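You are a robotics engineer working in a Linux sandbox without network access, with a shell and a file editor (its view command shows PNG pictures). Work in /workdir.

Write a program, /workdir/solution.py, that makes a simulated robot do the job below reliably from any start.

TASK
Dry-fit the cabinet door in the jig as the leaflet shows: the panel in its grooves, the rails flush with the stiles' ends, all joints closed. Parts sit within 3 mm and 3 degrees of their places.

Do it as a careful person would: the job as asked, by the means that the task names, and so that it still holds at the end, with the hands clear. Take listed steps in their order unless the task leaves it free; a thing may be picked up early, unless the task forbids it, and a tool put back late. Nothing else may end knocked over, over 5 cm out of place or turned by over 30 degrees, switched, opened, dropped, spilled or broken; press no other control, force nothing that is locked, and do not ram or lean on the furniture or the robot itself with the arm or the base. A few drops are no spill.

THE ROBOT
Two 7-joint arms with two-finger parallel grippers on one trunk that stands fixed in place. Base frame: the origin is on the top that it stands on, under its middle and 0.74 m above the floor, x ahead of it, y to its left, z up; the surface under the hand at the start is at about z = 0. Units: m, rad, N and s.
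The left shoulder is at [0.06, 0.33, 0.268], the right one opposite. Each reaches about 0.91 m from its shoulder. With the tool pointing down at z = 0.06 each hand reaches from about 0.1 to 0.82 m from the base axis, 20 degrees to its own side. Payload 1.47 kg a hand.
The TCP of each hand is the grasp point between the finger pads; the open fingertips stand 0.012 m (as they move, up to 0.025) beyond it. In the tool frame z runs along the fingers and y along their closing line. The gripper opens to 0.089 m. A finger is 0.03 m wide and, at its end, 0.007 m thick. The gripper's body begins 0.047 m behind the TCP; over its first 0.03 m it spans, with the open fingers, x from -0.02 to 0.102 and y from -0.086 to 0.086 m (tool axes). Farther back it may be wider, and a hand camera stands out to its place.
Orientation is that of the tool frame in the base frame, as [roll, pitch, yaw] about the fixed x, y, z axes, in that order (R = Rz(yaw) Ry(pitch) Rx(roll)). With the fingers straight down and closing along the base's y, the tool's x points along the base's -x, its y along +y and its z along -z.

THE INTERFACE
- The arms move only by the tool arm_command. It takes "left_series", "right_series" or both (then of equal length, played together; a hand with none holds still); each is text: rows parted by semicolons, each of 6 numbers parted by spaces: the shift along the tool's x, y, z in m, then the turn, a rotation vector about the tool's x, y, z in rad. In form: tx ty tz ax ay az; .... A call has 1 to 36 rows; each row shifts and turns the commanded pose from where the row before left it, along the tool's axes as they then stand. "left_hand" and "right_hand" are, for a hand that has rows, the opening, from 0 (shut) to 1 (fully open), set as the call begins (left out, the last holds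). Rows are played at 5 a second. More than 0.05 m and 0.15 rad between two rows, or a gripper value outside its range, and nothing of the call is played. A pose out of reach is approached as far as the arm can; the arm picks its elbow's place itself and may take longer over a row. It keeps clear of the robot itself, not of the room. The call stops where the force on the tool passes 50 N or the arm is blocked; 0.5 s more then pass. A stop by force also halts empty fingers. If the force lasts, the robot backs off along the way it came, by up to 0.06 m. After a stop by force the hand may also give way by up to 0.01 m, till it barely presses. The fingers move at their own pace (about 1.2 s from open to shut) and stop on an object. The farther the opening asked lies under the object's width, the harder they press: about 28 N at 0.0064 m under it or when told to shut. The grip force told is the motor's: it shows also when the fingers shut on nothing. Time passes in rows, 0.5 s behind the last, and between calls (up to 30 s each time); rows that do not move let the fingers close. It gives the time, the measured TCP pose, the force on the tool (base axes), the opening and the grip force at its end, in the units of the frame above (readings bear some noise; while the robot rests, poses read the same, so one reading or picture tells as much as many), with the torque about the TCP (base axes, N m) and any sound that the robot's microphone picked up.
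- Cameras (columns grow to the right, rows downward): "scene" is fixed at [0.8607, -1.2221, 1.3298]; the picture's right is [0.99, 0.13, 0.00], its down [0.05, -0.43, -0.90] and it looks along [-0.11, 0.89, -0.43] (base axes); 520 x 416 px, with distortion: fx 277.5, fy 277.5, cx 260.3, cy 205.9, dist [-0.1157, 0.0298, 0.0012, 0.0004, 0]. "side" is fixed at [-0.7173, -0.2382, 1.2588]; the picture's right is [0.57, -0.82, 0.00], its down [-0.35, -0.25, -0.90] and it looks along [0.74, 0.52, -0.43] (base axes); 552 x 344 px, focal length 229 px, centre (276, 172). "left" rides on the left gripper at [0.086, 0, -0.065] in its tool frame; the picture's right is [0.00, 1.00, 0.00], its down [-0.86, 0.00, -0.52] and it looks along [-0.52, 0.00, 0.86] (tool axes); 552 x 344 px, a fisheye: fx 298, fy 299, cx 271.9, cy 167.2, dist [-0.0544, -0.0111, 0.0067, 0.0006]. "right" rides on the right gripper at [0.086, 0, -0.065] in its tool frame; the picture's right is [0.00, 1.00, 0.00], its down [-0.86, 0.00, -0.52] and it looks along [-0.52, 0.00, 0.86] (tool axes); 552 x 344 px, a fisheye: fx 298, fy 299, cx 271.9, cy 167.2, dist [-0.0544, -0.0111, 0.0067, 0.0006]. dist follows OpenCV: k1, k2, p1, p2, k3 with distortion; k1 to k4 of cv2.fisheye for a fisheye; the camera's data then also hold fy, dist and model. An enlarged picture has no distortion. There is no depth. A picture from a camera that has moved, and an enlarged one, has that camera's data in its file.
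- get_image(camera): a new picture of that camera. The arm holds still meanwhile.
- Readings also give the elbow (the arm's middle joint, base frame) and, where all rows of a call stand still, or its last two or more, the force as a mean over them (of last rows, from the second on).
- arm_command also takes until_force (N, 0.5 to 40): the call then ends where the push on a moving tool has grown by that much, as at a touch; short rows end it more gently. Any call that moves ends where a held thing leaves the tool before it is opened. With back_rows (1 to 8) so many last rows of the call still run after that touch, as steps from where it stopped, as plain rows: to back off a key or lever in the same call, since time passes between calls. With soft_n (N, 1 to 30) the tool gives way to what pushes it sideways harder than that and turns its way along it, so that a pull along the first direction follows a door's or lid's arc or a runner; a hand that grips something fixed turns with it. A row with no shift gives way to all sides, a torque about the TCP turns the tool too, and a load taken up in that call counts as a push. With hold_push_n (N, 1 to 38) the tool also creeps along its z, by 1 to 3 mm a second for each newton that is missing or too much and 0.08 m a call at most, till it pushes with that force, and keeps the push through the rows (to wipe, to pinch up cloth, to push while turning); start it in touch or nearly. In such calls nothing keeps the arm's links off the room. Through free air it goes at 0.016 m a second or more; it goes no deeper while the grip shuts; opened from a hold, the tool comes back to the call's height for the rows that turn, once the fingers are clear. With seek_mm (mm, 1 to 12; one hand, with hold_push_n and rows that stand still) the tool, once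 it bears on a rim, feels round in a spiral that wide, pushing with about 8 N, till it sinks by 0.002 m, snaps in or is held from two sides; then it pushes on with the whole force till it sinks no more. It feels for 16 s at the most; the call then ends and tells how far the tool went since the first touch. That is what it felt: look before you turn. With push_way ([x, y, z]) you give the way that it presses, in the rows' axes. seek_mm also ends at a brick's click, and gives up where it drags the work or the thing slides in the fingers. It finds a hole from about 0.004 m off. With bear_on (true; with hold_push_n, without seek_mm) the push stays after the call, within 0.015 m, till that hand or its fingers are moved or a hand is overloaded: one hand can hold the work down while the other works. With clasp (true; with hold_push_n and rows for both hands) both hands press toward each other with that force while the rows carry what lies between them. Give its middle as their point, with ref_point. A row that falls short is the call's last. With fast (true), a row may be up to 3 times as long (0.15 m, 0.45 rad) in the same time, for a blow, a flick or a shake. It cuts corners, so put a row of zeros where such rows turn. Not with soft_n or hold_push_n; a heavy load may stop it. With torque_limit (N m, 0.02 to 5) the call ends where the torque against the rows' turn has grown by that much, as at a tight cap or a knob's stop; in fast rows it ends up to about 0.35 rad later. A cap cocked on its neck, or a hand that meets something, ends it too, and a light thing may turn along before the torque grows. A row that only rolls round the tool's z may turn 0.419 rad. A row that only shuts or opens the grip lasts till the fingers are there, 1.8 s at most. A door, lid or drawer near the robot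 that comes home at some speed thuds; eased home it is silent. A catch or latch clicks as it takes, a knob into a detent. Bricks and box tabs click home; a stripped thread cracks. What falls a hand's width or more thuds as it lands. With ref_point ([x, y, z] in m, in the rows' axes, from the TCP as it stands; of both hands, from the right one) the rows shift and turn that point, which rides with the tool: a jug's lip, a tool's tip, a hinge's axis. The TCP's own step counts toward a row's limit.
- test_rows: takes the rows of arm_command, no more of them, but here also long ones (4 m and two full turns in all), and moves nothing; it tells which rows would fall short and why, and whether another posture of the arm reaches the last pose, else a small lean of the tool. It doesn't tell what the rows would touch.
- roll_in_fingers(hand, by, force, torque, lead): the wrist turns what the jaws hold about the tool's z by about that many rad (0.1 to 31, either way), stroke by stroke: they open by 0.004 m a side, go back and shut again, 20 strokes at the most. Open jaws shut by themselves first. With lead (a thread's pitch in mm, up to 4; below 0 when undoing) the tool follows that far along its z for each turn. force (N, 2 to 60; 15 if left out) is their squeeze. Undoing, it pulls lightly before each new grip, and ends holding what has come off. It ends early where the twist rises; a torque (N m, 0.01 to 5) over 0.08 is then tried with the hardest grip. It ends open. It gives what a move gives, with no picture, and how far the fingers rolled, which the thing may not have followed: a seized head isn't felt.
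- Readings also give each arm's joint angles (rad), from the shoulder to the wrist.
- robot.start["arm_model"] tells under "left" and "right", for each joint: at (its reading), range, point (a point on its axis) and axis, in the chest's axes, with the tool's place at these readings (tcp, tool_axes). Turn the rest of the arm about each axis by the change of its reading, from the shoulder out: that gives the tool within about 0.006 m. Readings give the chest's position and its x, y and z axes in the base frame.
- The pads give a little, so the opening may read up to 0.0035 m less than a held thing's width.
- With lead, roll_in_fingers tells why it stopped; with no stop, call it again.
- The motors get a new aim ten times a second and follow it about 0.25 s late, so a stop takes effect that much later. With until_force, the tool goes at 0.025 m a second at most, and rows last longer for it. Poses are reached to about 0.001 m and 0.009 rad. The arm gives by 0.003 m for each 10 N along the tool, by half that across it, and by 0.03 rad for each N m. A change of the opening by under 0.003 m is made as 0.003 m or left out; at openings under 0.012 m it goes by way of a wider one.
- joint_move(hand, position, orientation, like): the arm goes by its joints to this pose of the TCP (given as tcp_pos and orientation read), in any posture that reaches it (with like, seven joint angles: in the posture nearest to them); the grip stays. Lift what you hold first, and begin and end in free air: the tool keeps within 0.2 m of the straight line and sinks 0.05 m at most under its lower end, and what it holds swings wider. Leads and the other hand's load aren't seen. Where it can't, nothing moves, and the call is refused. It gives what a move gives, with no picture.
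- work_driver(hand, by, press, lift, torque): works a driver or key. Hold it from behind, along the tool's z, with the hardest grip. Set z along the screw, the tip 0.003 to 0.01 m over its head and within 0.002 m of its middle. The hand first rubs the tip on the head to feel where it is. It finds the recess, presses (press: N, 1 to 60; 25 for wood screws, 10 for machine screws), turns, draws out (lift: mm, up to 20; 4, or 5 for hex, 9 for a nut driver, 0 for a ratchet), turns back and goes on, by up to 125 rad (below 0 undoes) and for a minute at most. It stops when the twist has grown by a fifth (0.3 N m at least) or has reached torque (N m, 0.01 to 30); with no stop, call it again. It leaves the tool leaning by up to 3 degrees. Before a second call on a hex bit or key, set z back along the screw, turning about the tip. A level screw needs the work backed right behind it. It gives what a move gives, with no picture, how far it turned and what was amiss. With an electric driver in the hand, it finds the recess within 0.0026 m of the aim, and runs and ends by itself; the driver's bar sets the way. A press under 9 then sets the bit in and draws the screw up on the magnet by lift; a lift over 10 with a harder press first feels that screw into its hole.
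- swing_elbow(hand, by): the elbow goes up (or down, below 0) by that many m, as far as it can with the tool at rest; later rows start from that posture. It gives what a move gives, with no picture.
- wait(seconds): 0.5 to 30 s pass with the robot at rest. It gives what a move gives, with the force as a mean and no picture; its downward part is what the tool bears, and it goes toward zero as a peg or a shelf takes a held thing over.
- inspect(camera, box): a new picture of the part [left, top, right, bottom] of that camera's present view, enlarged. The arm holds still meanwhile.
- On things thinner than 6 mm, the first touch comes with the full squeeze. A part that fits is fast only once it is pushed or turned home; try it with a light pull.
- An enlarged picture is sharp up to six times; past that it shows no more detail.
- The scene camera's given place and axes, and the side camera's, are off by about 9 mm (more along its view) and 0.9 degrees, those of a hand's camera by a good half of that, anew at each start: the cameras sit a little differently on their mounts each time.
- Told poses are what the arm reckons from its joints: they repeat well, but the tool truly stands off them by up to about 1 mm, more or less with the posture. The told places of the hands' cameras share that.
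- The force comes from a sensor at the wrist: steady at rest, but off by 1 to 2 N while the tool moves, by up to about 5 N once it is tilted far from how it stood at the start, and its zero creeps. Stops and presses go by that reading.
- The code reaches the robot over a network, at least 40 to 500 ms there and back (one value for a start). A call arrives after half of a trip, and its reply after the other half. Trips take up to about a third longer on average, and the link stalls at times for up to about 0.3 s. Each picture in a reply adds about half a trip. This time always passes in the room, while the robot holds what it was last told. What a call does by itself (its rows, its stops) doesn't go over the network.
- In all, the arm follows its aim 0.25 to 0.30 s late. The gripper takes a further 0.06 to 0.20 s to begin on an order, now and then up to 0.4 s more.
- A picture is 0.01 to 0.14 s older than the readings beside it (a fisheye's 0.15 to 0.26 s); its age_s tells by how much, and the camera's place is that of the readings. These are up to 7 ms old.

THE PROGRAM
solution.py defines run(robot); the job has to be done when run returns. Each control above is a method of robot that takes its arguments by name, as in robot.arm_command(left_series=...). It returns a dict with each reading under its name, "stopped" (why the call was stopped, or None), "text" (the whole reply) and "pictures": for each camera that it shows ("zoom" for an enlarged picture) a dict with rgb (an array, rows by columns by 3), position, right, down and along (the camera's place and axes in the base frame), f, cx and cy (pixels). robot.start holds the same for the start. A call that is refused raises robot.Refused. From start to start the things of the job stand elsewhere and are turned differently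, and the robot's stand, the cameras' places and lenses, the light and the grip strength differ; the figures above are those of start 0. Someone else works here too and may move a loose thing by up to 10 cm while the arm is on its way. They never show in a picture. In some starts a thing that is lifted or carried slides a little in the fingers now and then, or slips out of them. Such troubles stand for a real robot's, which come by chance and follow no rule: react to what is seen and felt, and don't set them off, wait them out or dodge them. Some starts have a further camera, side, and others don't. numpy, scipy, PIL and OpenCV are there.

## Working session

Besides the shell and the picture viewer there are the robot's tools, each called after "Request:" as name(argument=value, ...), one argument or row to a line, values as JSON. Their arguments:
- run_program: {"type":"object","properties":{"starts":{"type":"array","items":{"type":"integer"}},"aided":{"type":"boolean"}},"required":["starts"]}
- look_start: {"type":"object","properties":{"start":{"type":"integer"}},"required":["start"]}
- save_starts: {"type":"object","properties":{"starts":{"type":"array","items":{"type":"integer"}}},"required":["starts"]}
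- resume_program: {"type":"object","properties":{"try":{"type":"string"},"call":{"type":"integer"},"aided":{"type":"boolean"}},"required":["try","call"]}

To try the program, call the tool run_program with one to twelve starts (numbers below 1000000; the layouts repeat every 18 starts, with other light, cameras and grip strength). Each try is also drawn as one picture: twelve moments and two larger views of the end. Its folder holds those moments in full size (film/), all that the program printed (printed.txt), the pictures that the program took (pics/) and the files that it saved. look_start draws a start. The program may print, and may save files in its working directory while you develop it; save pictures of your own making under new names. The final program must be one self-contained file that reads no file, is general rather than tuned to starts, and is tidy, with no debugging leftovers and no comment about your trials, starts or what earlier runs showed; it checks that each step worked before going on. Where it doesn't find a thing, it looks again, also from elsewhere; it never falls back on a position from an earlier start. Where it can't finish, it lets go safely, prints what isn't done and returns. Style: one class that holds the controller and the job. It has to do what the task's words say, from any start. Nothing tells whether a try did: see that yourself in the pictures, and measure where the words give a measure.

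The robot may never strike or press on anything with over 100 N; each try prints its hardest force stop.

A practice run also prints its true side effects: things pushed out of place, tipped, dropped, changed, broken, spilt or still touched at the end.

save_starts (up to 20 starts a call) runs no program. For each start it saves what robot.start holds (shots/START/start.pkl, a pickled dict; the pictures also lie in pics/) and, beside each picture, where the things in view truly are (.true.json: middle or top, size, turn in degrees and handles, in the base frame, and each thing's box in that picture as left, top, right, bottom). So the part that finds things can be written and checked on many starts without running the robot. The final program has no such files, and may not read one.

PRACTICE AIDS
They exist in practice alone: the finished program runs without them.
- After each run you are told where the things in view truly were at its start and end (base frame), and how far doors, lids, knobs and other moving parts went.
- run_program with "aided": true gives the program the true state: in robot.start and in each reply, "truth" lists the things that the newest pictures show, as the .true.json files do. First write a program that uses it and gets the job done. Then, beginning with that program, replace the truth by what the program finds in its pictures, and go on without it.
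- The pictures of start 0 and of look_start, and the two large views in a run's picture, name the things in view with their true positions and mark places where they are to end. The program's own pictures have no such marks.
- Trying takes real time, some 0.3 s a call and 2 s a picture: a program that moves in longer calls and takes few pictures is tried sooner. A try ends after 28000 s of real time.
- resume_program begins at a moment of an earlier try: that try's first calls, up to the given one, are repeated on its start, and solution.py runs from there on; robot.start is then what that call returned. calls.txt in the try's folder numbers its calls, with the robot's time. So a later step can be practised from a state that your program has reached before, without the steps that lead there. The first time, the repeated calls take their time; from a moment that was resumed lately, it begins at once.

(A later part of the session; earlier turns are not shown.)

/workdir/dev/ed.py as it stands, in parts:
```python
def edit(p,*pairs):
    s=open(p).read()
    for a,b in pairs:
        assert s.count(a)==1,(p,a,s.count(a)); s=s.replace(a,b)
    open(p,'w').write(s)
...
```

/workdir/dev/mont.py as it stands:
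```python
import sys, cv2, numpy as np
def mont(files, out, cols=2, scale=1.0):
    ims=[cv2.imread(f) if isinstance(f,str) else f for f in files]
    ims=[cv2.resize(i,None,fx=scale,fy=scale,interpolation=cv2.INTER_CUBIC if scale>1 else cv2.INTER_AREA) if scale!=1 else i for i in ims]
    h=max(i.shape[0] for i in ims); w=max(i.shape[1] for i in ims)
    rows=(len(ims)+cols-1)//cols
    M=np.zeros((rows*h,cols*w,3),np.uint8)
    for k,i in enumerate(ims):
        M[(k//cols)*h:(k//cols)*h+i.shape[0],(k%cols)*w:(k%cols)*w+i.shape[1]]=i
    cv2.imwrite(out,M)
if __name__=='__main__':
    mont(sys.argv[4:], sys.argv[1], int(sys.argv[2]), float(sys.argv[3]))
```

```bash
cd /workdir && cat src/70_job.py src/80_run.py dev/watch.py dev/main.py
```

```text
    # ------------------------------------------------------------------ getting ready

    def park(self, hand):
        """Take a hand up and out to its own side."""
        place, now = [0.52, 0.47, 0.3] if hand == 'left' else [0.45, -0.45, 0.32], self.joints(hand)
        options = [self.posture_for(hand, frame(place, [0, 0, yaw]) @ frame(turn=self.DOWN)) for yaw in (-1.2, 0, 1.2)]
        options = [(cost + length(posture - now), posture) for posture, cost in options if posture is not None]
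        if not options:
            raise RuntimeError(f'the {hand} arm has no room to wait')
        self.arms[hand].rest = min(options, key=lambda option: option[0])[1]
        if length(self.arms[hand].rest - now) > 0.3:
            self.travel(hand, self.arms[hand].rest)

    def calibrate(self, hand, guess=None):
        """See the jig from all round, which also shows how the camera sits on its mount. Returns the jig's pose."""
        mount, jig, fits = self.arms[hand].mount, Record(shape=self.jig.shape), []
        side, middle = 1 if hand == 'left' else -1, (0.49, 0.03) if guess is None else guess[:2, 3]
        views = self.views_of(hand, [*middle, 0.03], upright=True, offsets=[
            (-0.14, 0, 0.39), (0.01, -0.12 * side, 0.37), (0.17, 0.03 * side, 0.36), (0.01, 0.23 * side, 0.35)])
        guess = self.find_steel_plate(views) if guess is None else guess
        for shift, first in itertools.product((0, 0.02, -0.02), (0, 5)):
            jig.pose, mount.pose = guess @ frame([shift, 0, 0]), np.eye(4)
            self.adjust([jig], views, [(jig, self.ON_BENCH), (mount, self.ON_MOUNT)],
                        (20, 16, 16, 12, 12, 8, 8, 8, 6, 6, 4, 4, 3, 2, 2)[first:])
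            fits.append((self.support(jig, views, self.fitted), jig.pose, mount.pose))
        quality, pose, mount.pose = max(fits, key=lambda fit: fit[0])
        print('calibrate', hand, round(quality, 2), motion(pose)[[0, 1, 5]])  #D
        if quality < 0.55:
            raise RuntimeError(f'the {hand} camera does not show the jig')
        self.bench_views = views
        return pose

    def find_jig(self):
        self.jig.pose = self.calibrate('right')

    def find_leaflet(self):
        views = self.views_of('right', [0.19, 0, 0.14], [(0.33, -0.35, 0.33), (0.45, -0.1, 0.33)])
        places = self.places(np.arange(0.12, 0.27, 0.006), np.arange(-0.13, 0.13, 0.008), np.arange(1.25, 1.9, 0.03))
        self.find(self.leaflet, views, places, [self.jig])
        self.bench_views = self.bench_views[:4] + views

    def find_wall(self):
        views = self.views_of('right', [0, 0.38, 0.47], [(0.42, -0.36, 0.19), (0.3, -0.5, 0.15)])
        views += self.views_of('right', [0.58, -0.42, 0], [(-0.1, 0.1, 0.45)], half_angle=0.57)
        places = self.places(np.arange(-0.08, 0.08, 0.008), np.arange(0.38, 0.68, 0.008), np.arange(-0.1, 0.1, 0.012))
        self.find(self.wall, self.bench_views + views, places, [self.jig, self.leaflet])

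    def find(self, thing, views, places, others):
        seen = Record(shape=thing.shape, pose=None)
        quality = self.search(seen, views, places, self.ON_BENCH, others)
        print('find', thing.name, round(quality, 2), motion(seen.pose)[[0, 1, 5]])  #D
        if quality < 0.4:
            raise RuntimeError(f'the pictures do not show the {thing.name}')
        thing.pose = seen.pose

    def slide_leaflet(self, goal):
        """Take the leaflet by its top edge and carry it just over the bench to another place."""
        def way_to(tool):
            return [frame([0.03, 0, 0.09]) @ tool, frame([-0.006, 0, 0.04]) @ tool, tool]

        start, options = self.leaflet.pose, []
        for along, lean, roll in itertools.product((0, 0.03, -0.03), (0, 0.3, -0.3), (0, np.pi)):
            grasp = self.SHEET @ frame([along, 0.001, 0.287], [0, np.pi + lean, 0]) @ frame(turn=[0, 0, roll])
            cost = 30 * abs(along)
            for self.leaflet.pose in (goal, start):
                posture, effort = self.posture_before('right', way_to(self.leaflet.pose @ grasp))
                cost += effort
            options.append((cost, posture, grasp))
        cost, posture, grasp = min(options, key=lambda option: option[0])
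        if cost == np.inf:
            raise RuntimeError('the leaflet is in the way of the left arm')
        self.travel('right', posture)
        self.play('right', way_to(start @ grasp), 0.012, opening=0.06)
        self.play('right', [start @ grasp], opening=0)
        up = frame([0, 0, 0.004])
        self.play('right', [up @ start @ grasp, up @ goal @ grasp, goal @ grasp], 0.008)
        self.leaflet.pose = goal
        self.play('right', [goal @ grasp], opening=0.06)
        self.play('right', way_to(goal @ grasp)[::-1], 0.015)
        self.grip('right', 0.089)
        self.persist(self.find_leaflet)
        if length(moved(self.leaflet.pose - goal, self.leaflet.shape.corners)).max() > 0.02:
            raise RuntimeError('the leaflet did not come along')

    # Postures that sketch the left arm's way: round the stud, between the rod's tip and the mast, up, and forward.
    WAY_OUT = np.array([[0.15, -0.95, -1.1, 1.55, -0.75, 1.75, 1.6], [-0.25, -0.82, -0.8, 1.3, -0.9, 1.8, 1.1],
                        [-0.8, -1.05, -0.2, 1.65, -1.1, 2.05, 0.8], [-0.85, -1.2, 0, 1.7, -0.2, 2.15, 0.85],
                        [-0.9, -1.15, 0.2, 1.78, -0.05, 1.5, 0.85], [-1.45, -1.3, 0.5, 1.72, -0.25, 1.4, 0.8],
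                        [-1.78, -1.1, 0.8, 1.6, -0.25, 1.2, 0.5], [-1.75, -0.3, 0.9, 1.48, -0.05, 1.1, 0.25],
                        [-1.2, 0.45, 1.3, 1.48, 0.2, 1.15, 0.1], [-0.6, 0.75, 0.95, 1.35, 0.45, 1.35, 0],
                        [0.2, 0.55, 0.1, 1.2, 0.1, 1.45, 0]])

    def way_out(self):
        """Join the sketched way where that is easiest, and fit it to the room as measured."""
        now = self.joints('left')
        room = [self.gaps('left', self.spaced([now, posture], 0.1)).min() for posture in self.WAY_OUT]
        rest = self.WAY_OUT[np.argmax(np.minimum(room, 0) + 1e-4 * np.arange(len(room))):]
        return self.ease('left', np.vstack([self.explore('left', now, rest[0]), rest[1:]]), 80)

    def free_left_arm(self):
        """Bring the left elbow out from behind the rod. Its shoulder sweeps wide, so the leaflet may have to make way."""
        home = self.leaflet.pose
        self.park('right')
        self.leaflet.pose = home @ frame([-0.1, 0, 0])
        middles, radii = self.body('left', self.way_out())
        for shift in np.arange(0, 0.13, 0.01):
            self.leaflet.pose = home @ frame([-shift, 0, 0])
            if (self.distance(self.fixtures()[-1], middles) - radii)[:, :2].min() > 0.006:
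                break
        aside, self.leaflet.pose = self.leaflet.pose, home
        print('shift', shift)  #D
        if shift:
            self.persist(self.slide_leaflet, aside)
            self.park('right')
        self.follow('left', self.way_out())
        self.park('left')
        if shift:
            self.persist(self.slide_leaflet, home)

    # ------------------------------------------------------------------ the job

    def persist(self, step, *arguments):
        """Take a step, three times at most."""
        for tries_left in (2, 1, 0):
            try:
                return step(*arguments)
            except RuntimeError as trouble:
                if not tries_left:
                    raise
                print(f'Setback: {trouble}.')
                self.relooks += 1

    def get_ready(self):
        for step in (self.find_jig, self.find_leaflet, self.find_wall):
            self.persist(step)
        if self.joints('left')[1] < 0.05:
            self.free_left_arm()
        for hand in self.arms:
            self.park(hand)
        self.persist(self.calibrate, 'left', self.jig.pose)

    def lay_out_seats(self):
        for seat in self.seats:
            seat.pose = self.jig.pose @ seat.in_jig
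            if seat.part:
                seat.part.pose = seat.pose

    def fill(self, seat):
        """Bring a part into a seat, for choice the one that stands most nearly as it is needed."""
        parts = [part for part in self.loose if part.kind is seat.kind]
        for part in sorted(parts, key=lambda part: -(seat.pose @ part.kind.alike @ inverse(part.pose))[:, 2, 2].max()):
            self.examine(part)
            giver, taker, meeting = self.choose_holds(part, seat)
            print(self.robot.n, seat.name, giver and show(giver, part.pose), meeting and show(taker, taker.goal))  #D
            if giver:
                self.fetch(part, giver, taker, meeting)
                self.set_in(seat, taker)
                return
        if not any(self.drag(part) for part in parts if abs(part.pose[2, 1]) > 0.8):
            self.loose = []
            raise RuntimeError(f'no {seat.kind.name} can be grasped')

    def clear_hands(self):
        """After a setback: both hands up, empty and open."""
        hands = sorted(self.arms, key=lambda hand: self.arms[hand].load is not None)
        for hand in hands:
            self.rise(hand)
            if self.arms[hand].load:
                self.put_down(hand)
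            self.grip(hand, 0.089)
            self.park(hand)

    def assemble(self):
        """Fill the seats in their order, and take stock again after each setback."""
        setbacks, upset = 0, False
        for _ in range(25):
            try:
                if upset:
                    self.clear_hands()
                if self.fitted and upset or len(self.fitted) == len(self.seats):
                    self.check_door()
                upset, empty = False, [seat for seat in self.seats if not seat.part]
                if not empty:
                    return
                self.find_missing_parts()
                self.fill(empty[0])
            except RuntimeError as trouble:
                print(self.robot.n, end=' ')  #D
                print(f'Setback: {trouble}.')
                setbacks, upset = setbacks + 1, True
                if setbacks > 3:  #D
                    raise  #D
                if setbacks > 10:
                    raise

    def run(self):
        try:
            self.get_ready()
            self.lay_out_seats()
            self.assemble()
        except (RuntimeError, self.robot.Refused) as trouble:
            print(f'Giving up: {trouble}.')
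        try:
            self.clear_hands()
        except (RuntimeError, self.robot.Refused) as trouble:
            print(f'The hands are not clear: {trouble}.')
        missing = [seat.name for seat in self.seats if not seat.part]
        print(f'Not fitted: {", ".join(missing)}.' if missing else 'The door is dry-fitted.')


import pickle, time
np.set_printoptions(precision=4, suppress=True, linewidth=170)
import traceback
MAX_CALLS = 1100
def pack(p): return p and {k: (v.name if k == 'kind' else vars(v) if k == 'grasp' else v) for k, v in vars(p).items() if k != 'shape'}
def snap(f): return dict(jig=f.jig.pose, leaf=f.leaflet.pose, wall=f.wall.pose, boards={h: b.pose for h, b in f.boards.items()}, arms={h: (a.mount.pose, a.rest, pack(a.load)) for h, a in f.arms.items()}, loose=[pack(p) for p in f.loose], seats=[pack(t.part) for t in f.seats])
def unsnap(f, S):
    def unpack(d): return d and Record(**{**d, 'kind': getattr(f, d['kind']), 'shape': getattr(f, d['kind']).shape, 'grasp': Record(**d.get('grasp', {}))})
    f.jig.pose, f.leaflet.pose, f.wall.pose = S['jig'], S['leaf'], S['wall']; f.loose = [unpack(d) for d in S['loose']]
    for h, a in f.arms.items(): f.boards[h].pose = S['boards'][h]; a.mount.pose, a.rest, a.load = *S['arms'][h][:2], unpack(S['arms'][h][2])
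    for t, d in zip(f.seats, S['seats']): t.part = unpack(d)
    f.note_door(); f.jig.pose is None or f.lay_out_seats()
class Watch:
    def __init__(s, r): s.r = r; s.start = r.start; s.Refused = r.Refused; s.pics = []; s.n = 0; s.tag = ''
    def __getattr__(s, n):
        def f(**k):
            assert s.n < MAX_CALLS
            o = getattr(s.r, n)(**k); s.n += 1
            for l in o['text'].split('\n'):
                if 'leant' in l or ('stopped' in l and 'until_force' not in k): print('!!', s.n, n, l[:130], o.get(('left' if 'left' in l or 'left_series' in k else 'right') + '_joint angles'))
            if n == 'inspect':
                c = dict(o['pictures']['zoom']); c.update(hand=k['camera'], state=s.last, call=s.n, tag=s.tag, truth=o.get('truth')); c['snap'] = snap(s.f); c['stack'] = [fr.name for fr in traceback.extract_stack()[-9:-2]]; s.pics.append(c); print(f'<{len(s.pics) - 1}>', end='')
            else: s.last = {a: b for a, b in o.items() if a not in ('pictures', 'text')}
            return o
        return f
    def save(s): pickle.dump(s.pics, open('pics.pkl', 'wb')); print('cpu', round(time.process_time()), 'calls', s.n, 'pics', len(s.pics))
def mm(T): return '[' + ' '.join(f'{v:.1f}' for v in 1000 * motion(T)[:3]) + '|' + ' '.join(f'{v:.0f}' for v in 1000 * motion(T)[3:]) + ']'
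def show(h, pose):
    T = pose @ h.grasp.pose
    return f"{h.hand[0]} w{h.grasp.width*1000:.0f} o{[round(o*1000) for o in h.openings]} t{np.round(h.grasp.touch*1000).astype(int)} lean{np.degrees(np.arccos(min(1,-T[2,2]))):.0f} c{h.cost:.0f}"
import builtins, io, traceback
LOG = io.StringIO()
def print(*a, **k): builtins.print(*a, file=LOG, **k)
def run(robot):
    w = Watch(robot); f = w.f = DoorFitter(w)
    try: f.run()
    except Exception: print('!!', traceback.format_exc().replace('\n', '\n!! '))
    w.save(); open('log.txt', 'w').write(LOG.getvalue())
    pickle.dump(dict(snap=snap(f), state=w.last), open('end.pkl', 'wb'))
    for l in LOG.getvalue().split('\n'):
        if any(k in l for k in ('!!', 'Setback', 'Giving', 'fitted', 'cpu', 'drag', 'clear')): builtins.print(l[:170])
```

```bash
cd /workdir && cat dev/ed.py dev/off.py dev/pics.py dev/py && cat > /tmp/e.py <<'E'
from ed import *
edit('src/80_run.py', ("""        hands = sorted(self.arms, key=lambda hand: self.arms[hand].load is not None)
        for hand in hands:
""", """        hands = [hand for hand, arm in self.arms.items() if arm.rest is not None]
        for hand in sorted(hands, key=lambda hand: self.arms[hand].load is not None):
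"""))
E
dev/py /tmp/e.py && dev/build && nproc
```

```text
def edit(p,*pairs):
    s=open(p).read()
    for a,b in pairs:
        assert s.count(a)==1,(p,a,s.count(a)); s=s.replace(a,b)
    open(p,'w').write(s)
def between(p,a,b,new):
    s=open(p).read(); i=s.index(a); j=s.index(b,i) if b else len(s); open(p,'w').write(s[:i]+new+s[j:])
import sys,types,glob,pickle,time,os; sys.path.insert(0,'/workdir/dev')
import numpy as np, cv2
from mont import mont
np.set_printoptions(precision=4,suppress=True,linewidth=200)
files=sorted(glob.glob('/workdir/src/*.py')); src=''.join(open(f).read() for f in files)
if '__init__' not in src: src+=open('/workdir/dev/stub.py').read()
open(f'/tmp/core{os.getpid()}','w').write(src); os.replace(f'/tmp/core{os.getpid()}','/tmp/core.py'); sys.path.insert(0,'/tmp'); from core import *
def fitter(n=14): return DoorFitter(Record(start=pickle.load(open(f'/workdir/shots/{n}/start.pkl','rb'))))
def load(run,f=None):
    f=f or fitter(); V=[]
    for c in pickle.load(open(f'/workdir/runs/{run}/pics.pkl','rb')):
        if c is None: V.append(None); continue
        if 'state' in c: f.state=c['state']
        else:
            f.state=dict(f.state)
            for h,q in c['q'].items():
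                T=f.forward(h,q)[0][0]; f.state.update({h+'_joint angles':q,h+'_tcp_pos':T[:3,3],h+'_orientation':Rotation.from_matrix(T[:3,:3]).as_euler('xyz')})
        v=f.make_view(c['hand'],c); v.rgb=c['rgb']; v.c=c; V.append(v)
    return f,V
def draw(f,v,things,scale=1.5):
    im=cv2.resize(v.rgb[:,:,::-1],None,fx=scale,fy=scale,interpolation=cv2.INTER_CUBIC)
    for t in things:
        X=moved(t.pose,t.shape.points)
        for p in (f.pixels(v,X[f.visible(v,X,things)])+.5)*scale-.5: cv2.circle(im,(int(p[0]*16),int(p[1]*16)),14,(255,0,0),-1,cv2.LINE_AA,4)
    return im
def calib(f,V,hand='right'):
    f.jig.pose=f.find_steel_plate(V); f.adjust([f.jig],V,[(f.jig,f.ON_BENCH),(f.arms[hand].mount,[.006,.006,.012,.012,.012,.012])],(20,16,16,12,12,8,8,6,4,3,2,2))
def ray(f,v,u,w):
    C=f.camera(v); return C[:3,3],unit(C[:3,:3]@np.r_[(np.array([u,w])-v.centre)/v.focal,1])
def tri(R):
    A=sum(np.eye(3)-np.outer(d,d) for o,d in R); return np.linalg.solve(A,sum((np.eye(3)-np.outer(d,d))@o for o,d in R))
def rect(f,v,o,a,b,m,n):
    g=np.array(o)+np.arange(m)[None,:,None]*np.array(a)+np.arange(n)[:,None,None]*np.array(b)
    return cv2.remap(v.rgb[:,:,::-1],f.pixels(v,g).astype(np.float32),None,cv2.INTER_CUBIC)
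NAMES='column loose door mast head rod stud lamp far far2 back leaflet peer'.split()
def worst(f,h,q,**k):
    g=f.gaps(h,q,**k)[0]; n=len(NAMES); return [(int(i//n),NAMES[i%n],round(float(g[i]),3)) for i in np.argsort(g)[:2]]
def tag(V,*t): return [v for v in V if v.c['tag'] in t]
RUNS={n:f'018_start{n}' for n in (0,12)}|{n:f'019_start{n}' for n in (1,2,3,5,7,9,11,13)}|{n:f'020_start{n}' for n in (4,6,8,10,15,16,17,41)}
def ready(n):
    f,V=load(RUNS[n],fitter(n)); f.views_of=lambda h,*a,**k:tag(V,'jig' if h=='right' else 'jigleft'); f.find_jig(); f.bv=f.bench_views; f.calibrate('left',f.jig.pose); f.lay_out_seats(); return f,V
def truth(n,name=''):
    import json
    T={}
    for p in glob.glob(f'/workdir/shots/{n}/pics/*.true.json'):
        for t in json.load(open(p))['things']: T[t['name']+str(t['centre'])]=t
    return [t for t in T.values() if name in t['name']]
import sys,pickle,cv2
from mont import mont
P=pickle.load(open(f'/workdir/runs/{sys.argv[1]}/pics.pkl','rb')); ims=[]
for k in map(int,sys.argv[4:]):
    im=P[k]['rgb'][:,:,::-1].copy(); cv2.putText(im,f"{k%len(P)} call {P[k]['call']} {P[k]['hand']}",(5,18),0,.6,(255,0,0),2); ims.append(im)
mont(ims,'/tmp/m.png',int(sys.argv[2]),float(sys.argv[3]))
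#!/bin/sh
OMP_NUM_THREADS=1 OPENBLAS_NUM_THREADS=1 PYTHONPATH=/workdir/dev:$PYTHONPATH exec python3 "$@"
2
```

Request:
run_program(
  starts=[0,2,3,4,5,14,1,7],
  aided=true,
)

```text
start 0: the program ran to its end; ended at 2471 s after 1100 calls; force stops 0; side effects: none; picture: runs/024_start0/film.png
truly, at the start (base frame, m): door jig middle [0.466, 0.02, 0.055], turned -102.0 degrees; grooved stile middle [0.539, -0.248, 0.038], turned -179.0 degrees; tenoned rail middle [0.585, 0.444, 0.047], turned 179.0 degrees; tenoned rail middle [0.362, 0.337, 0.015], turned -174.0 degrees; thin door panel middle [0.43, 0.389, 0.056], turned 86.0 degrees; grooved stile middle [0.518, -0.283, 0.038], turned -180.0 degrees; leaflet middle [0.197, 0.043, 0.133], turned 80.0 degrees; rail board middle [0.475, 0.386, 0.012], turned 86.0 degrees; stile board middle [0.518, -0.248, 0.011], turned 90.0 degrees
truly, at the end (base frame, m): door jig middle [0.466, 0.02, 0.055], turned -102.0 degrees; grooved stile middle [0.466, 0.02, 0.049], turned 78.0 degrees; tenoned rail middle [0.486, 0.11, 0.115], turned -102.0 degrees; tenoned rail middle [0.447, -0.069, 0.115], turned 77.0 degrees; thin door panel middle [0.467, 0.022, 0.114], turned -102.0 degrees; grooved stile middle [0.467, 0.021, 0.182], turned 78.0 degrees; rail board middle [0.473, 0.387, 0.012], turned 87.0 degrees; stile board middle [0.518, -0.248, 0.011], turned 90.0 degrees
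298 Setback: the rail slipped out of the left hand.
   drag right [-0.0508  0.0234  0.    ] [ 0.      0.3894 -0.9211] [-1.  0. -0.]
   dragged None [-0.6, -2.1, 5.1] [ 0.0002 -0.0005 -0.0071]
!! 535 arm_command the left upper arm leant on something, up to 19 N [-0.035, 1.011, -0.005, 0.911, 1.295, 2.215, -2.019]
!! 536 wait the left upper arm leant on something, up to 18 N [-0.035, 1.011, -0.003, 0.911, 1.295, 2.215, -2.019]
!! 538 arm_command the left upper arm leant on something, up to 18 N [0.077, 0.881, -0.045, 1.133, 1.293, 2.155, -2.1]
684 Setback: the stile slipped out of the right hand.
1038 Setback: the panel is no longer where it was.
1099 Setback: the panel is no longer where it was.
Giving up: the panel is no longer where it was.
!! Traceback (most recent call last):
!!   File "solution.py", line 1620, in run
!!     try: f.run()
!!          ~~~~~^^
!!   File "solution.py", line 1578, in run
!!     self.clear_hands()
!!     ~~~~~~~~~~~~~~~~^^
!!   File "solution.py", line 1545, in clear_hands
!!     self.park(hand)
!!     ~~~~~~~~~^^^^^^
!!   File "solution.py", line 1386, in park
!!     self.travel(hand, self.arms[hand].rest)
!!     ~~~~~~~~~~~^^^^^^^^^^^^^^^^^^^^^^^^^^^^
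!!   File "solution.py", line 528, in travel
!!     self.follow(hand, self.plan(hand, goal))
!!     ~~~~~~~~~~~^^^^^^^^^^^^^^^^^^^^^^^^^^^^^
!!   File "solution.py", line 545, in follow
!!     if count and not self.play(hand, tools[1:count + 1]):
!!                      ~~~~~~~~~^^^^^^^^^^^^^^^^^^^^^^^^^^
!!   File "solution.py", line 510, in play
!!     self.state = self.robot.arm_command(**options)
!!                  ~~~~~~~~~~~~~~~~~~~~~~^^^^^^^^^^^
!!   File "solution.py", line 1601, in f
!!     assert s.n < MAX_CALLS
!!            ^^^^^^^^^^^^^^^
!! AssertionError
!! 
cpu 173 calls 1100 pics 162

start 2: the program ran to its end; ended at 2493 s after 1053 calls; force stops 0; side effects: none; picture: runs/024_start2/film.png
truly, at the start (base frame, m): door jig middle [0.502, 0.016, 0.055], turned 163.0 degrees; grooved stile middle [0.525, -0.197, 0.034], turned -41.0 degrees; tenoned rail middle [0.35, 0.405, 0.047], turned -109.0 degrees; tenoned rail middle [0.451, 0.393, 0.051], turned -70.0 degrees; thin door panel middle [0.417, 0.403, 0.056], turned 110.0 degrees; grooved stile middle [0.461, -0.32, 0.038], turned 156.0 degrees; leaflet middle [0.184, -0.006, 0.133], turned 93.0 degrees
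truly, at the end (base frame, m): door jig middle [0.502, 0.016, 0.055], turned 163.0 degrees; grooved stile middle [0.502, 0.016, 0.049], turned -17.0 degrees; tenoned rail middle [0.415, 0.043, 0.115], turned -17.0 degrees; tenoned rail middle [0.59, -0.011, 0.115], turned 163.0 degrees; thin door panel middle [0.168, 0.419, 0.003], turned 159.0 degrees; grooved stile middle [0.461, -0.32, 0.038], turned 156.0 degrees; rail board middle [0.463, 0.419, 0.012], turned 110.0 degrees; stile board middle [0.475, -0.288, 0.011], turned 66.0 degrees
truly, parts that move: work light head turns from 0 (shut) to 60 (open) degrees: 0 at the start, 0 to 0 on the way, 0 at the end
!! 551 arm_command stopped in row 3 (right hand): the held thing left the tool; the commanded pose is now the measured one [1.127, 0.426, -1.667, 1.806, 0.435, 1.398, -2.
551 Setback: the panel slipped out of the right hand.
622 Setback: no panel can be grasped.
855 Setback: no panel can be grasped.
!! 1021 arm_command the left upper arm leant on something, up to 44 N [-1.401, 0.733, 2.363, 2.44, -0.426, 1.939, -1.878]
!! 1021 arm_command stopped in row 2 (left hand): the arm was blocked (upper arm on something outside); the commanded pose is now the measured one [-1.401, 0.733, 2.363, 
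!! 1022 arm_command the left upper arm leant on something, up to 33 N [-1.321, 0.667, 2.213, 2.264, -0.375, 1.878, -2.011]
!! 1025 arm_command the left upper arm leant on something, up to 29 N [-1.452, 0.717, 2.398, 2.459, -0.414, 1.93, -1.902]
!! 1026 swing_elbow the left upper arm leant on something, up to 33 N [-1.452, 0.717, 2.396, 2.459, -0.414, 1.93, -1.904]
!! 1027 arm_command the left upper arm leant on something, up to 47 N [-1.421, 0.731, 2.374, 2.461, -0.421, 1.941, -1.88]
!! 1027 arm_command stopped in row 1 (left hand): the arm was blocked (upper arm on something outside); the commanded pose is now the measured one [-1.421, 0.731, 2.374, 
!! 1028 arm_command the left upper arm leant on something, up to 34 N [-1.349, 0.672, 2.255, 2.285, -0.382, 1.883, -1.993]
!! 1031 arm_command the left upper arm leant on something, up to 31 N [-1.377, 0.691, 2.347, 2.396, -0.419, 1.911, -1.899]
!! 1031 arm_command stopped in row 2 (left hand): the arm was blocked (upper arm on something outside); the commanded pose is now the measured one [-1.377, 0.691, 2.347, 
!! 1035 arm_command the left upper arm leant on something, up to 52 N [-1.405, 0.726, 2.361, 2.431, -0.421, 1.934, -1.89]
!! 1035 arm_command stopped in row 2 (left hand): the arm was blocked (upper arm on something outside); the commanded pose is now the measured one [-1.405, 0.726, 2.361, 
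!! 1036 arm_command the left upper arm leant on something, up to 34 N [-1.325, 0.661, 2.211, 2.262, -0.372, 1.876, -2.028]
1036 Setback: the left arm does not get through.
Giving up: the left arm does not get through.
Not fitted: panel, top stile.
cpu 171 calls 1053 pics 136

start 3: the program ran to its end; ended at 2384 s after 1100 calls; force stops 0; side effects: none; picture: runs/024_start3/film.png
truly, at the start (base frame, m): 
truly, at the end (base frame, m): door jig middle [0.524, 0.01, 0.055], turned 146.0 degrees; grooved stile middle [0.524, 0.01, 0.049], turned -34.0 degrees; tenoned rail middle [0.601, -0.041, 0.115], turned 146.0 degrees; tenoned rail middle [0.448, 0.062, 0.115], turned -34.0 degrees; thin door panel middle [0.523, 0.012, 0.114], turned -34.0 degrees; grooved stile middle [0.525, 0.01, 0.182], turned -34.0 degrees; rail board middle [0.477, 0.423, 0.012], turned 73.0 degrees; stile board middle [0.508, -0.289, 0.011], turned 73.0 degrees; leaflet middle [0.2, -0.005, 0.133], turned 82.0 degrees
331 Setback: no rail can be grasped.
   drag left [-0.0318  0.1097  0.    ] [-0.     -0.6442 -0.7648] [-1.  0.  0.]
   dragged None [0.1, -0.6, -0.5] [-0.0002 -0.0014 -0.0103]
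927 Setback: the stile slipped out of the right hand.
<152><153>!! Traceback (most recent call last):
!!   File "solution.py", line 1620, in run
!!     try: f.run()
!!          ~~~~~^^
!!   File "solution.py", line 1574, in run
!!     self.assemble()
!!     ~~~~~~~~~~~~~^^
!!   File "solution.py", line 1559, in assemble
!!     self.find_missing_parts()
!!     ~~~~~~~~~~~~~~~~~~~~~~~^^
!!   File "solution.py", line 977, in find_missing_parts
!!     self.survey(place)
!!     ~~~~~~~~~~~^^^^^^^
!!   File "solution.py", line 959, in survey
!!     views = self.views_of(hand, [*middle, 0.03], half_angle=0.55, offsets=[
!!         (0.03, 0.21 * side, 0.4), (0.22, 0, 0.4), (0.01, -0.22 * side, 0.4), (-0.13, -0.04 * side, 0.44)])
!!   File "solution.py", line 631, in views_of
!!     views.append(self.picture(hand, target, half_angle))
!!                  ~~~~~~~~~~~~^^^^^^^^^^^^^^^^^^^^^^^^^^
!!   File "solution.py", line 591, in picture
!!     self.state = self.at_rest = self.robot.wait(seconds=0.5)
!!                                 ~~~~~~~~~~~~~~~^^^^^^^^^^^^^
!!   File "solution.py", line 1601, in f
!!     assert s.n < MAX_CALLS
!!            ^^^^^^^^^^^^^^^
!! AssertionError
!! 
cpu 226 calls 1100 pics 154

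start 4: the program ran to its end; ended at 2336 s after 903 calls; force stops 0; side effects: none; picture: runs/024_start4/film.png
truly, at the start (base frame, m): door jig middle [0.503, 0.039, 0.055], turned -91.0 degrees; grooved stile middle [0.452, -0.172, 0.029], turned 6.0 degrees; tenoned rail middle [0.367, 0.371, 0.047], turned -97.0 degrees; tenoned rail middle [0.463, 0.261, 0.014], turned 101.0 degrees; thin door panel middle [0.444, 0.387, 0.056], turned 92.0 degrees; grooved stile middle [0.516, -0.335, 0.038], turned -179.0 degrees; rail board middle [0.489, 0.389, 0.012], turned 92.0 degrees; leaflet middle [0.206, 0.033, 0.133], turned 92.0 degrees; stile board middle [0.516, -0.3, 0.011], turned 91.0 degrees
truly, at the end (base frame, m): door jig middle [0.503, 0.039, 0.055], turned -91.0 degrees; grooved stile middle [0.503, 0.04, 0.182], turned 89.0 degrees; tenoned rail middle [0.505, 0.131, 0.115], turned -91.0 degrees; tenoned rail middle [0.501, -0.053, 0.115], turned 89.0 degrees; thin door panel middle [0.503, 0.039, 0.114], turned -91.0 degrees; grooved stile middle [0.503, 0.039, 0.049], turned -91.0 degrees; rail board middle [0.488, 0.389, 0.012], turned 92.0 degrees; stile board middle [0.516, -0.3, 0.011], turned 91.0 degrees
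261 Setback: the stile slipped out of the left hand.
   drag left [ 0.0221 -0.0215  0.    ] [ 0.3894 -0.     -0.9211] [ 0. -1.  0.]
   dragged None [-2.9, 3.2, 5.4] [-0.0014 -0.0002 -0.0011]
   drag right [ 0.041 -0.     0.   ] [-0.2754  0.2754 -0.9211] [-0.7071 -0.7071 -0.    ]
   dragged None [-2.6, 1.3, 6.3] [ 0.0011 -0.0016 -0.001 ]
814 Setback: no panel can be grasped.
856 Setback: the panel is no longer where it was.
898 Setback: the panel is no longer where it was.
Giving up: the panel is no longer where it was.
Not fitted: panel.
cpu 204 calls 903 pics 148

start 5: the program ran to its end; ended at 1941 s after 739 calls; force stops 0; side effects: none; picture: runs/024_start5/film.png
truly, at the start (base frame, m): door jig middle [0.45, 0.02, 0.055], turned 25.0 degrees; grooved stile middle [0.435, -0.205, 0.01], turned 14.0 degrees; tenoned rail middle [0.611, 0.449, 0.047], turned 74.0 degrees; tenoned rail middle [0.586, 0.337, 0.047], turned 83.0 degrees; thin door panel middle [0.421, 0.341, 0.056], turned 114.0 degrees; grooved stile middle [0.511, -0.339, 0.038], turned -161.0 degrees; leaflet middle [0.174, 0.041, 0.133], turned 89.0 degrees; rail board middle [0.462, 0.359, 0.012], turned 114.0 degrees
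truly, at the end (base frame, m): door jig middle [0.45, 0.02, 0.055], turned 25.0 degrees; grooved stile middle [0.449, 0.02, 0.049], turned -155.0 degrees; tenoned rail middle [0.186, -0.239, 0.01], turned -84.0 degrees; tenoned rail middle [0.533, 0.059, 0.115], turned -155.0 degrees; thin door panel middle [0.421, 0.341, 0.056], turned 114.0 degrees; grooved stile middle [0.511, -0.339, 0.038], turned -161.0 degrees; rail board middle [0.462, 0.359, 0.012], turned 114.0 degrees; stile board middle [0.5, -0.306, 0.011], turned 109.0 degrees
!! 411 arm_command stopped in row 20 (right hand): the held thing left the tool; the commanded pose is now the measured one [1.143, 0.45, -1.691, 1.815, 0.454, 1.395, 1.2
411 Setback: the rail slipped out of the right hand.
453 Setback: no rail can be grasped.
620 Setback: no rail can be grasped.
734 Setback: no rail can be grasped.
Giving up: no rail can be grasped.
Not fitted: second rail, panel, top stile.
cpu 276 calls 739 pics 127

start 14: the program ran to its end; ended at 2400 s after 1001 calls; force stops 0; side effects: none; picture: runs/024_start14/film.png
truly, at the start (base frame, m): door jig middle [0.455, 0.03, 0.055], turned 117.0 degrees; grooved stile middle [0.518, -0.375, 0.033], turned 19.0 degrees; tenoned rail middle [0.373, 0.409, 0.047], turned -56.0 degrees; tenoned rail middle [0.475, 0.237, 0.015], turned 140.0 degrees; thin door panel middle [0.445, 0.36, 0.056], turned 90.0 degrees; grooved stile middle [0.524, -0.279, 0.038], turned 173.0 degrees; leaflet middle [0.186, -0.047, 0.133], turned 86.0 degrees
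truly, at the end (base frame, m): door jig middle [0.455, 0.03, 0.055], turned 117.0 degrees; grooved stile middle [0.455, 0.03, 0.049], turned 117.0 degrees; tenoned rail middle [0.414, 0.113, 0.115], turned -63.0 degrees; tenoned rail middle [0.497, -0.052, 0.115], turned 117.0 degrees; thin door panel middle [0.455, 0.032, 0.114], turned 117.0 degrees; grooved stile middle [0.455, 0.03, 0.182], turned -63.0 degrees; rail board middle [0.49, 0.36, 0.012], turned 90.0 degrees; stile board middle [0.528, -0.244, 0.011], turned 83.0 degrees
587 Setback: the panel is no longer where it was.
674 Setback: the panel is no longer where it was.
922 Setback: the panel is no longer where it was.
997 Setback: the panel is no longer where it was.
Giving up: the panel is no longer where it was.
Not fitted: panel.
cpu 142 calls 1001 pics 158

start 1: the program ran to its end; ended at 1709 s after 760 calls; force stops 0; side effects: door rail board tipped; door rail board on the floor; picture: runs/024_start1/film.png
truly, at the start (base frame, m): door jig middle [0.529, 0.128, 0.055], turned -2.0 degrees; grooved stile middle [0.508, -0.056, 0.029], turned 4.0 degrees; tenoned rail middle [0.379, 0.455, 0.047], turned -105.0 degrees; tenoned rail middle [0.472, 0.571, 0.051], turned 94.0 degrees; thin door panel middle [0.443, 0.493, 0.056], turned 89.0 degrees; grooved stile middle [0.498, -0.202, 0.038], turned -179.0 degrees; leaflet middle [0.19, 0.045, 0.133], turned 98.0 degrees; stile board middle [0.498, -0.167, 0.011], turned 91.0 degrees
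truly, at the end (base frame, m): door jig middle [0.529, 0.128, 0.055], turned -2.0 degrees; grooved stile middle [0.53, 0.128, 0.049], turned -2.0 degrees; tenoned rail middle [0.437, 0.131, 0.115], turned -2.0 degrees; tenoned rail middle [0.621, 0.125, 0.115], turned 178.0 degrees; thin door panel middle [0.53, 0.128, 0.114], turned -2.0 degrees; grooved stile middle [0.529, 0.128, 0.182], turned -2.0 degrees; stile board middle [0.498, -0.166, 0.011], turned 90.0 degrees
!! 356 arm_command the left upper arm leant on something, up to 52 N [0.873, -0.063, -1.674, 2.346, 0.757, 0.731, 0.197]
!! 357 arm_command the left upper arm leant on something, up to 34 N [0.979, 0.225, -1.838, 2.25, 0.967, 1.012, 0.157]
357 Setback: something is in the way to the rail.
652 Setback: the panel is no longer where it was.
698 Setback: the panel is no longer where it was.
745 Setback: the panel is no longer where it was.
Giving up: the panel is no longer where it was.
Not fitted: panel.
cpu 107 calls 760 pics 126

start 7: the program ran to its end; ended at 1997 s after 893 calls; force stops 0; side effects: none; picture: runs/024_start7/film.png
truly, at the start (base frame, m): door jig middle [0.477, -0.062, 0.055], turned 173.0 degrees; grooved stile middle [0.485, -0.388, 0.029], turned 167.0 degrees; tenoned rail middle [0.604, 0.239, 0.047], turned -56.0 degrees; tenoned rail middle [0.491, 0.42, 0.042], turned -86.0 degrees; thin door panel middle [0.456, 0.387, 0.056], turned 94.0 degrees; grooved stile middle [0.547, -0.285, 0.038], turned -177.0 degrees; leaflet middle [0.169, 0.016, 0.133], turned 88.0 degrees; stile board middle [0.545, -0.25, 0.011], turned 93.0 degrees; rail board middle [0.505, 0.39, 0.012], turned 94.0 degrees
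truly, at the end (base frame, m): door jig middle [0.477, -0.062, 0.055], turned 173.0 degrees; grooved stile middle [0.477, -0.062, 0.049], turned 173.0 degrees; tenoned rail middle [0.385, -0.05, 0.115], turned -8.0 degrees; tenoned rail middle [0.568, -0.074, 0.115], turned 172.0 degrees; thin door panel middle [0.391, 0.382, 0.009], turned 93.0 degrees; grooved stile middle [0.547, -0.285, 0.038], turned -177.0 degrees; rail board middle [0.504, 0.392, 0.012], turned 95.0 degrees; stile board middle [0.545, -0.25, 0.011], turned 93.0 degrees
433 Setback: the panel slipped out of the right hand.
498 Setback: no panel can be grasped.
716 Setback: no panel can be grasped.
883 Setback: no panel can be grasped.
Giving up: no panel can be grasped.
Not fitted: panel, top stile.
cpu 128 calls 893 pics 140
```

```bash
cd /workdir
cat runs/024_start1/log.txt | cut -c1-220 | head -150
```

```text
<0><1><2><3>calibrate right 0.82 [0.5289 0.1284 3.109 ]
<4><5>find leaflet 0.77 [0.1903 0.0439 1.7067]
<6><7><8>find rod over the left arm 0.68 [-0.0008  0.6214 -0.0019]
shift 0.06
<9><10>find leaflet 0.75 [ 0.197  -0.0157  1.7066]
<11><12>find leaflet 0.73 [0.1909 0.0462 1.7067]
<13><14><15><16>calibrate left 0.85 [0.5297 0.1275 3.1143]
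<17><18><19><20>   find stile [0.4, 0.38, 0.33]
   find stile [0.4, 0.38, 0.33]
   find panel [0.8, 0.8, 0.67]
   find rail [0.83, 0.83, 0.83]
   find rail [0.81, 0.24, 0.2]
<21><22><23><24>   find stile [0.87, 0.83, 0.83]
   find stile [0.83, 0.83, 0.53]
<25><26><27>   examine stile 0.9 [-0.3 -0.1 0.2|4 0 0]
192 bottom stile r w19 o[45, 45] t[ 0  0 10] lean0 c2 None
<28>   sight right 0.87 [-0.1 -0.3 -0.4|0 0 -0]
<29>   sight right 0.85 [-0.1 0.1 -0.1|-0 0 0]
   gripped 0.0189 [0.2, -0.4, -0.3] [-0.3 0.5 0.4|2 5 2]
<30><31>   gauge 0.8 [0.89, 0.82] slip [0.3 0.5 0.4|-1 -8 1] off [-0.2 0.8 30.1|-2 -5 2]
<32><33>   gauge 0.85 [0.9, 0.81] slip [0.2 -0.3 0.7|-1 12 -0] off [0.6 0.2 1.0|-2 7 2]
   lower 0 0 [0.6 0.4 0.3|1 -2 6] [0.3, -0.2, 0.4] [-0.04, 0.09, 0.09] True
<34><35>   check bottom stile 0.83 [-0.8 0.0 -0.2|-0 -5 -1]
<36><37><38>   examine rail 0.81 [0.9 0.3 -0.9|0 0 1]
248 first rail l w57 o[83] t[  0   0 -17] lean0 c6 r w19 o[45] t[ 0  0 17] lean0 c2
<39>   sight left 0.91 [0.6 0.2 0.0|0 -0 -0]
<40>   sight left 0.88 [0.1 0.2 0.1|0 -0 -0]
   gripped 0.0568 [0.1, 0.1, 0.3] [-0.3 0.0 1.0|1 -1 4]
<41>   sight right 0.8 [-0.0 -4.1 2.5|-0 0 -1]
<42>   sight right 0.84 [0.7 0.2 -0.9|6 -16 2]
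   gripped 0.0191 [0.5, -0.4, 0.7] [-0.3 0.3 1.3|-2 2 -0]
<43><44>   gauge 0.83 [0.92, 0.78] slip [-0.0 -0.2 0.9|1 16 -0] off [-0.2 -0.6 29.5|2 17 4]
<45><46>   gauge 0.81 [0.92, 0.79] slip [0.3 -0.1 -0.4|-1 -1 -0] off [1.1 -0.1 -0.2|1 -7 1]
<47><48>   gauge 0.83 [0.92, 0.78] slip [-0.2 -0.0 -0.0|1 1 -0] off [0.5 0.6 33.6|-4 1 1]
<49><50>   gauge 0.82 [0.9, 0.8] slip [0.1 -0.1 0.2|-0 -2 0] off [0.2 -0.1 0.4|9 -3 1]
   lower 0 0 [0.0 -0.3 -0.7|3 -1 -1] [0.1, -0.3, 0.4] [-0.04, 0.09, 0.0] True
<51><52>   check first rail 0.82 [-0.2 -0.2 0.5|0 -2 0]
<53><54><55>   examine rail 0.85 [-0.4 -1.0 -0.2|-2 -1 1]
349 second rail l w19 o[45, 45] t[-20   0 -16] lean34 c12 None
<56>   sight left 0.82 [-0.1 -0.0 0.1|-0 -0 -0]
!! 356 arm_command the left upper arm leant on something, up to 52 N [0.873, -0.063, -1.674, 2.346, 0.757, 0.731, 0.197]
!! 357 arm_command the left upper arm leant on something, up to 34 N [0.979, 0.225, -1.838, 2.25, 0.967, 1.012, 0.157]
357 Setback: something is in the way to the rail.
<57><58>   check bottom stile 0.78 [-0.8 -0.3 -0.1|1 -4 1]
   check first rail 0.77 [-0.1 -0.1 0.8|0 -2 -0]
<59><60><61><62>   find panel [0.78, 0.76, 0.65]
   find rail [0.8, 0.8, 0.6]
<63><64><65>   examine rail 0.86 [-0.2 0.3 0.1|2 1 -2]
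434 second rail l w19 o[45, 45] t[-20   0  16] lean34 c12 None
<66>   sight left 0.84 [-0.0 0.1 -0.1|-0 -0 0]
<67>   sight left 0.86 [-0.2 0.1 -0.0|-0 -0 0]
   gripped 0.0189 [-0.3, -0.3, 1.4] [0.4 -0.2 0.3|-8 2 -4]
<68><69>   gauge 0.87 [0.86, 0.8] slip [0.8 0.2 0.2|1 20 -0] off [0.5 0.5 81.7|-2 20 -2]
<70><71>   gauge 0.85 [0.88, 0.8] slip [0.0 0.1 -0.6|-0 4 -0] off [0.2 -0.5 0.2|0 6 -2]
<72><73>   gauge 0.84 [0.87, 0.8] slip [-0.3 -0.4 0.2|-0 1 1] off [-0.3 0.5 33.7|5 -1 -1]
<74><75>   gauge 0.82 [0.88, 0.81] slip [0.3 0.6 -0.3|-0 -1 -0] off [0.5 -0.7 0.4|-3 -5 -2]
   lower 0 0 [0.1 -0.0 0.1|4 -1 -2] [0.1, 0.2, 1.1] [0.02, 0.01, 0.0] True
<76><77>   check second rail 0.8 [-0.2 -0.3 -0.2|0 1 0]
<78><79><80>   examine panel 0.8 [0.6 0.1 1.5|-12 1 -1]
507 panel l w6 o[32, 32] t[  0   0 -29] lean7 c5 None
<81>   sight left 0.78 [-0.4 -0.2 -0.0|-0 0 0]
<82>   sight left 0.69 [-0.3 -0.2 -0.1|0 -0 -0]
   gripped 0.006 [-0.4, 0.6, 0.3] [-0.3 -0.3 1.3|2 1 3]
<83><84>   gauge 0.82 [0.91, 0.8] slip [0.4 -0.6 -2.7|-2 -1 -2] off [-0.7 -0.2 -34.6|-1 -8 5]
<85><86>   gauge 0.81 [0.91, 0.81] slip [0.1 -0.0 0.1|-0 -2 0] off [0.3 0.4 0.1|-1 -10 -3]
   lower 0 0 [0.5 0.6 -0.0|8 2 6] [-0.4, 0.5, 0.9] [-0.08, 0.11, 0.0] True
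<87><88>   check panel 0.7 [0.1 -0.1 -0.7|0 -3 -0]
<89><90><91>   examine stile 0.91 [0.0 0.1 -0.1|0 1 -0]
567 top stile r w19 o[45, 45] t[  0   0 -10] lean0 c2 None
<92>   sight right 0.8 [0.1 -0.2 -0.1|-0 0 0]
<93>   sight right 0.83 [0.1 0.4 -0.1|0 0 0]
   gripped 0.0189 [0.7, -0.4, 0.2] [0.3 -0.6 1.3|1 1 2]
<94><95>   gauge 0.84 [0.8, 0.82] slip [-0.6 -0.5 5.3|-0 -3 -1] off [0.2 0.1 -24.1|1 -3 -2]
<96><97>   gauge 0.93 [0.87, 0.82] slip [0.1 -0.3 -0.2|-1 1 1] off [0.0 -0.6 -0.5|-7 1 -2]
   lower 0 0 [-0.2 0.6 0.1|-1 2 0] [-0.3, -0.8, 5.0] [-0.14, 0.21, -0.04] False
<98><99>   check top stile 0.89 [0.0 0.2 0.1|0 2 0]
<100><101>   check bottom stile 0.59 [-0.8 0.1 -0.0|-0 0 0]
   check first rail 0.78 [-0.3 -0.0 -0.0|0 -2 0]
   check second rail 0.76 [0.2 0.0 -0.0|-0 0 -0]
   check panel 0.0 [-0.0 0.0 0.0|-0 0 -0]
   check top stile 0.89 [0.1 0.0 -0.3|-0 1 -0]
<102><103><104><105>   find panel [0.81, 0.5, 0.47]
<106><107><108>   examine panel 0.0 [-0.0 0.0 0.0|-0 0 0]
652 Setback: the panel is no longer where it was.
<109><110>   check bottom stile 0.54 [-0.6 -0.0 0.4|0 -1 0]
   check first rail 0.7 [0.3 -0.0 0.0|0 -12 0]
   check second rail 0.76 [0.2 0.0 0.0|-0 1 -0]
   check top stile 0.89 [0.1 -0.1 0.3|-0 1 -0]
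<111><112><113>   find panel [0.52, 0.51, 0.51]
<114><115><116>   examine panel 0.36 [3.3 0.7 0.9|-11 -4 -1]
698 Setback: the panel is no longer where it was.
<117><118>   check bottom stile 0.54 [-0.5 -0.0 0.5|0 -10 0]
   check first rail 0.7 [0.4 -0.0 0.0|0 -13 0]
   check second rail 0.77 [0.1 -0.0 0.0|0 1 0]
   check top stile 0.8 [0.3 -0.1 0.2|-0 1 0]
<119><120><121><122>   find panel [0.56, 0.54, 0.0]
<123><124><125>   examine panel 0.38 [0.4 0.1 0.9|4 -28 22]
745 Setback: the panel is no longer where it was.
Giving up: the panel is no longer where it was.
Not fitted: panel.
cpu 107 calls 760 pics 126
```

View /workdir/runs/024_start1/film.png

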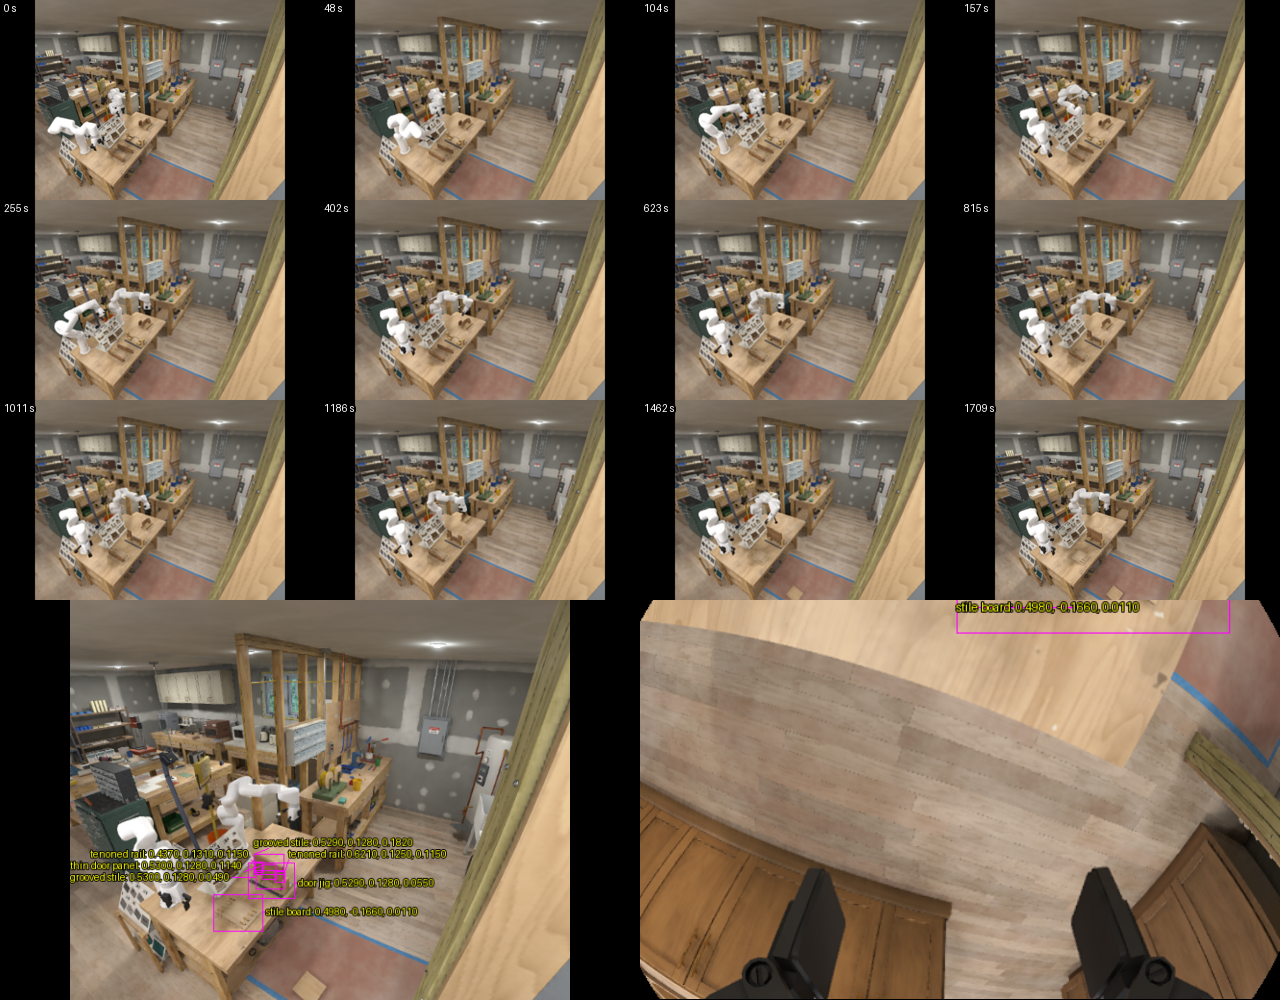

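```bash
cd /workdir && dev/py dev/pics.py 024_start1 4 0.6 78 79 80 81 82 83 84 86 && sed -n 505,535p runs/024_start1/calls.txt | cut -c1-200; ls runs/024_start1
```

```text
505 1149.0 s arm_command
506 1150.2 s wait
507 1150.4 s inspect
508 1155.4 s arm_command
509 1158.2 s arm_command
510 1159.2 s swing_elbow
511 1161.3 s arm_command
512 1162.3 s swing_elbow
513 1163.8 s arm_command
514 1164.8 s swing_elbow
515 1166.0 s wait
516 1166.2 s inspect
517 1170.2 s arm_command
518 1171.3 s wait
519 1171.5 s inspect
520 1173.3 s arm_command
521 1178.4 s arm_command
522 1179.9 s arm_command
523 1186.2 s arm_command
524 1190.0 s arm_command
525 1191.1 s swing_elbow
526 1193.4 s arm_command
527 1194.5 s swing_elbow
528 1199.0 s arm_command
529 1204.4 s arm_command
530 1208.1 s arm_command
531 1211.7 s arm_command
532 1212.8 s wait
533 1213.0 s inspect
534 1213.2 s inspect
535 1216.9 s arm_command
calls.txt
end.pkl
film
film.png
log.txt
pics
pics.pkl
printed.txt
solution.py
```

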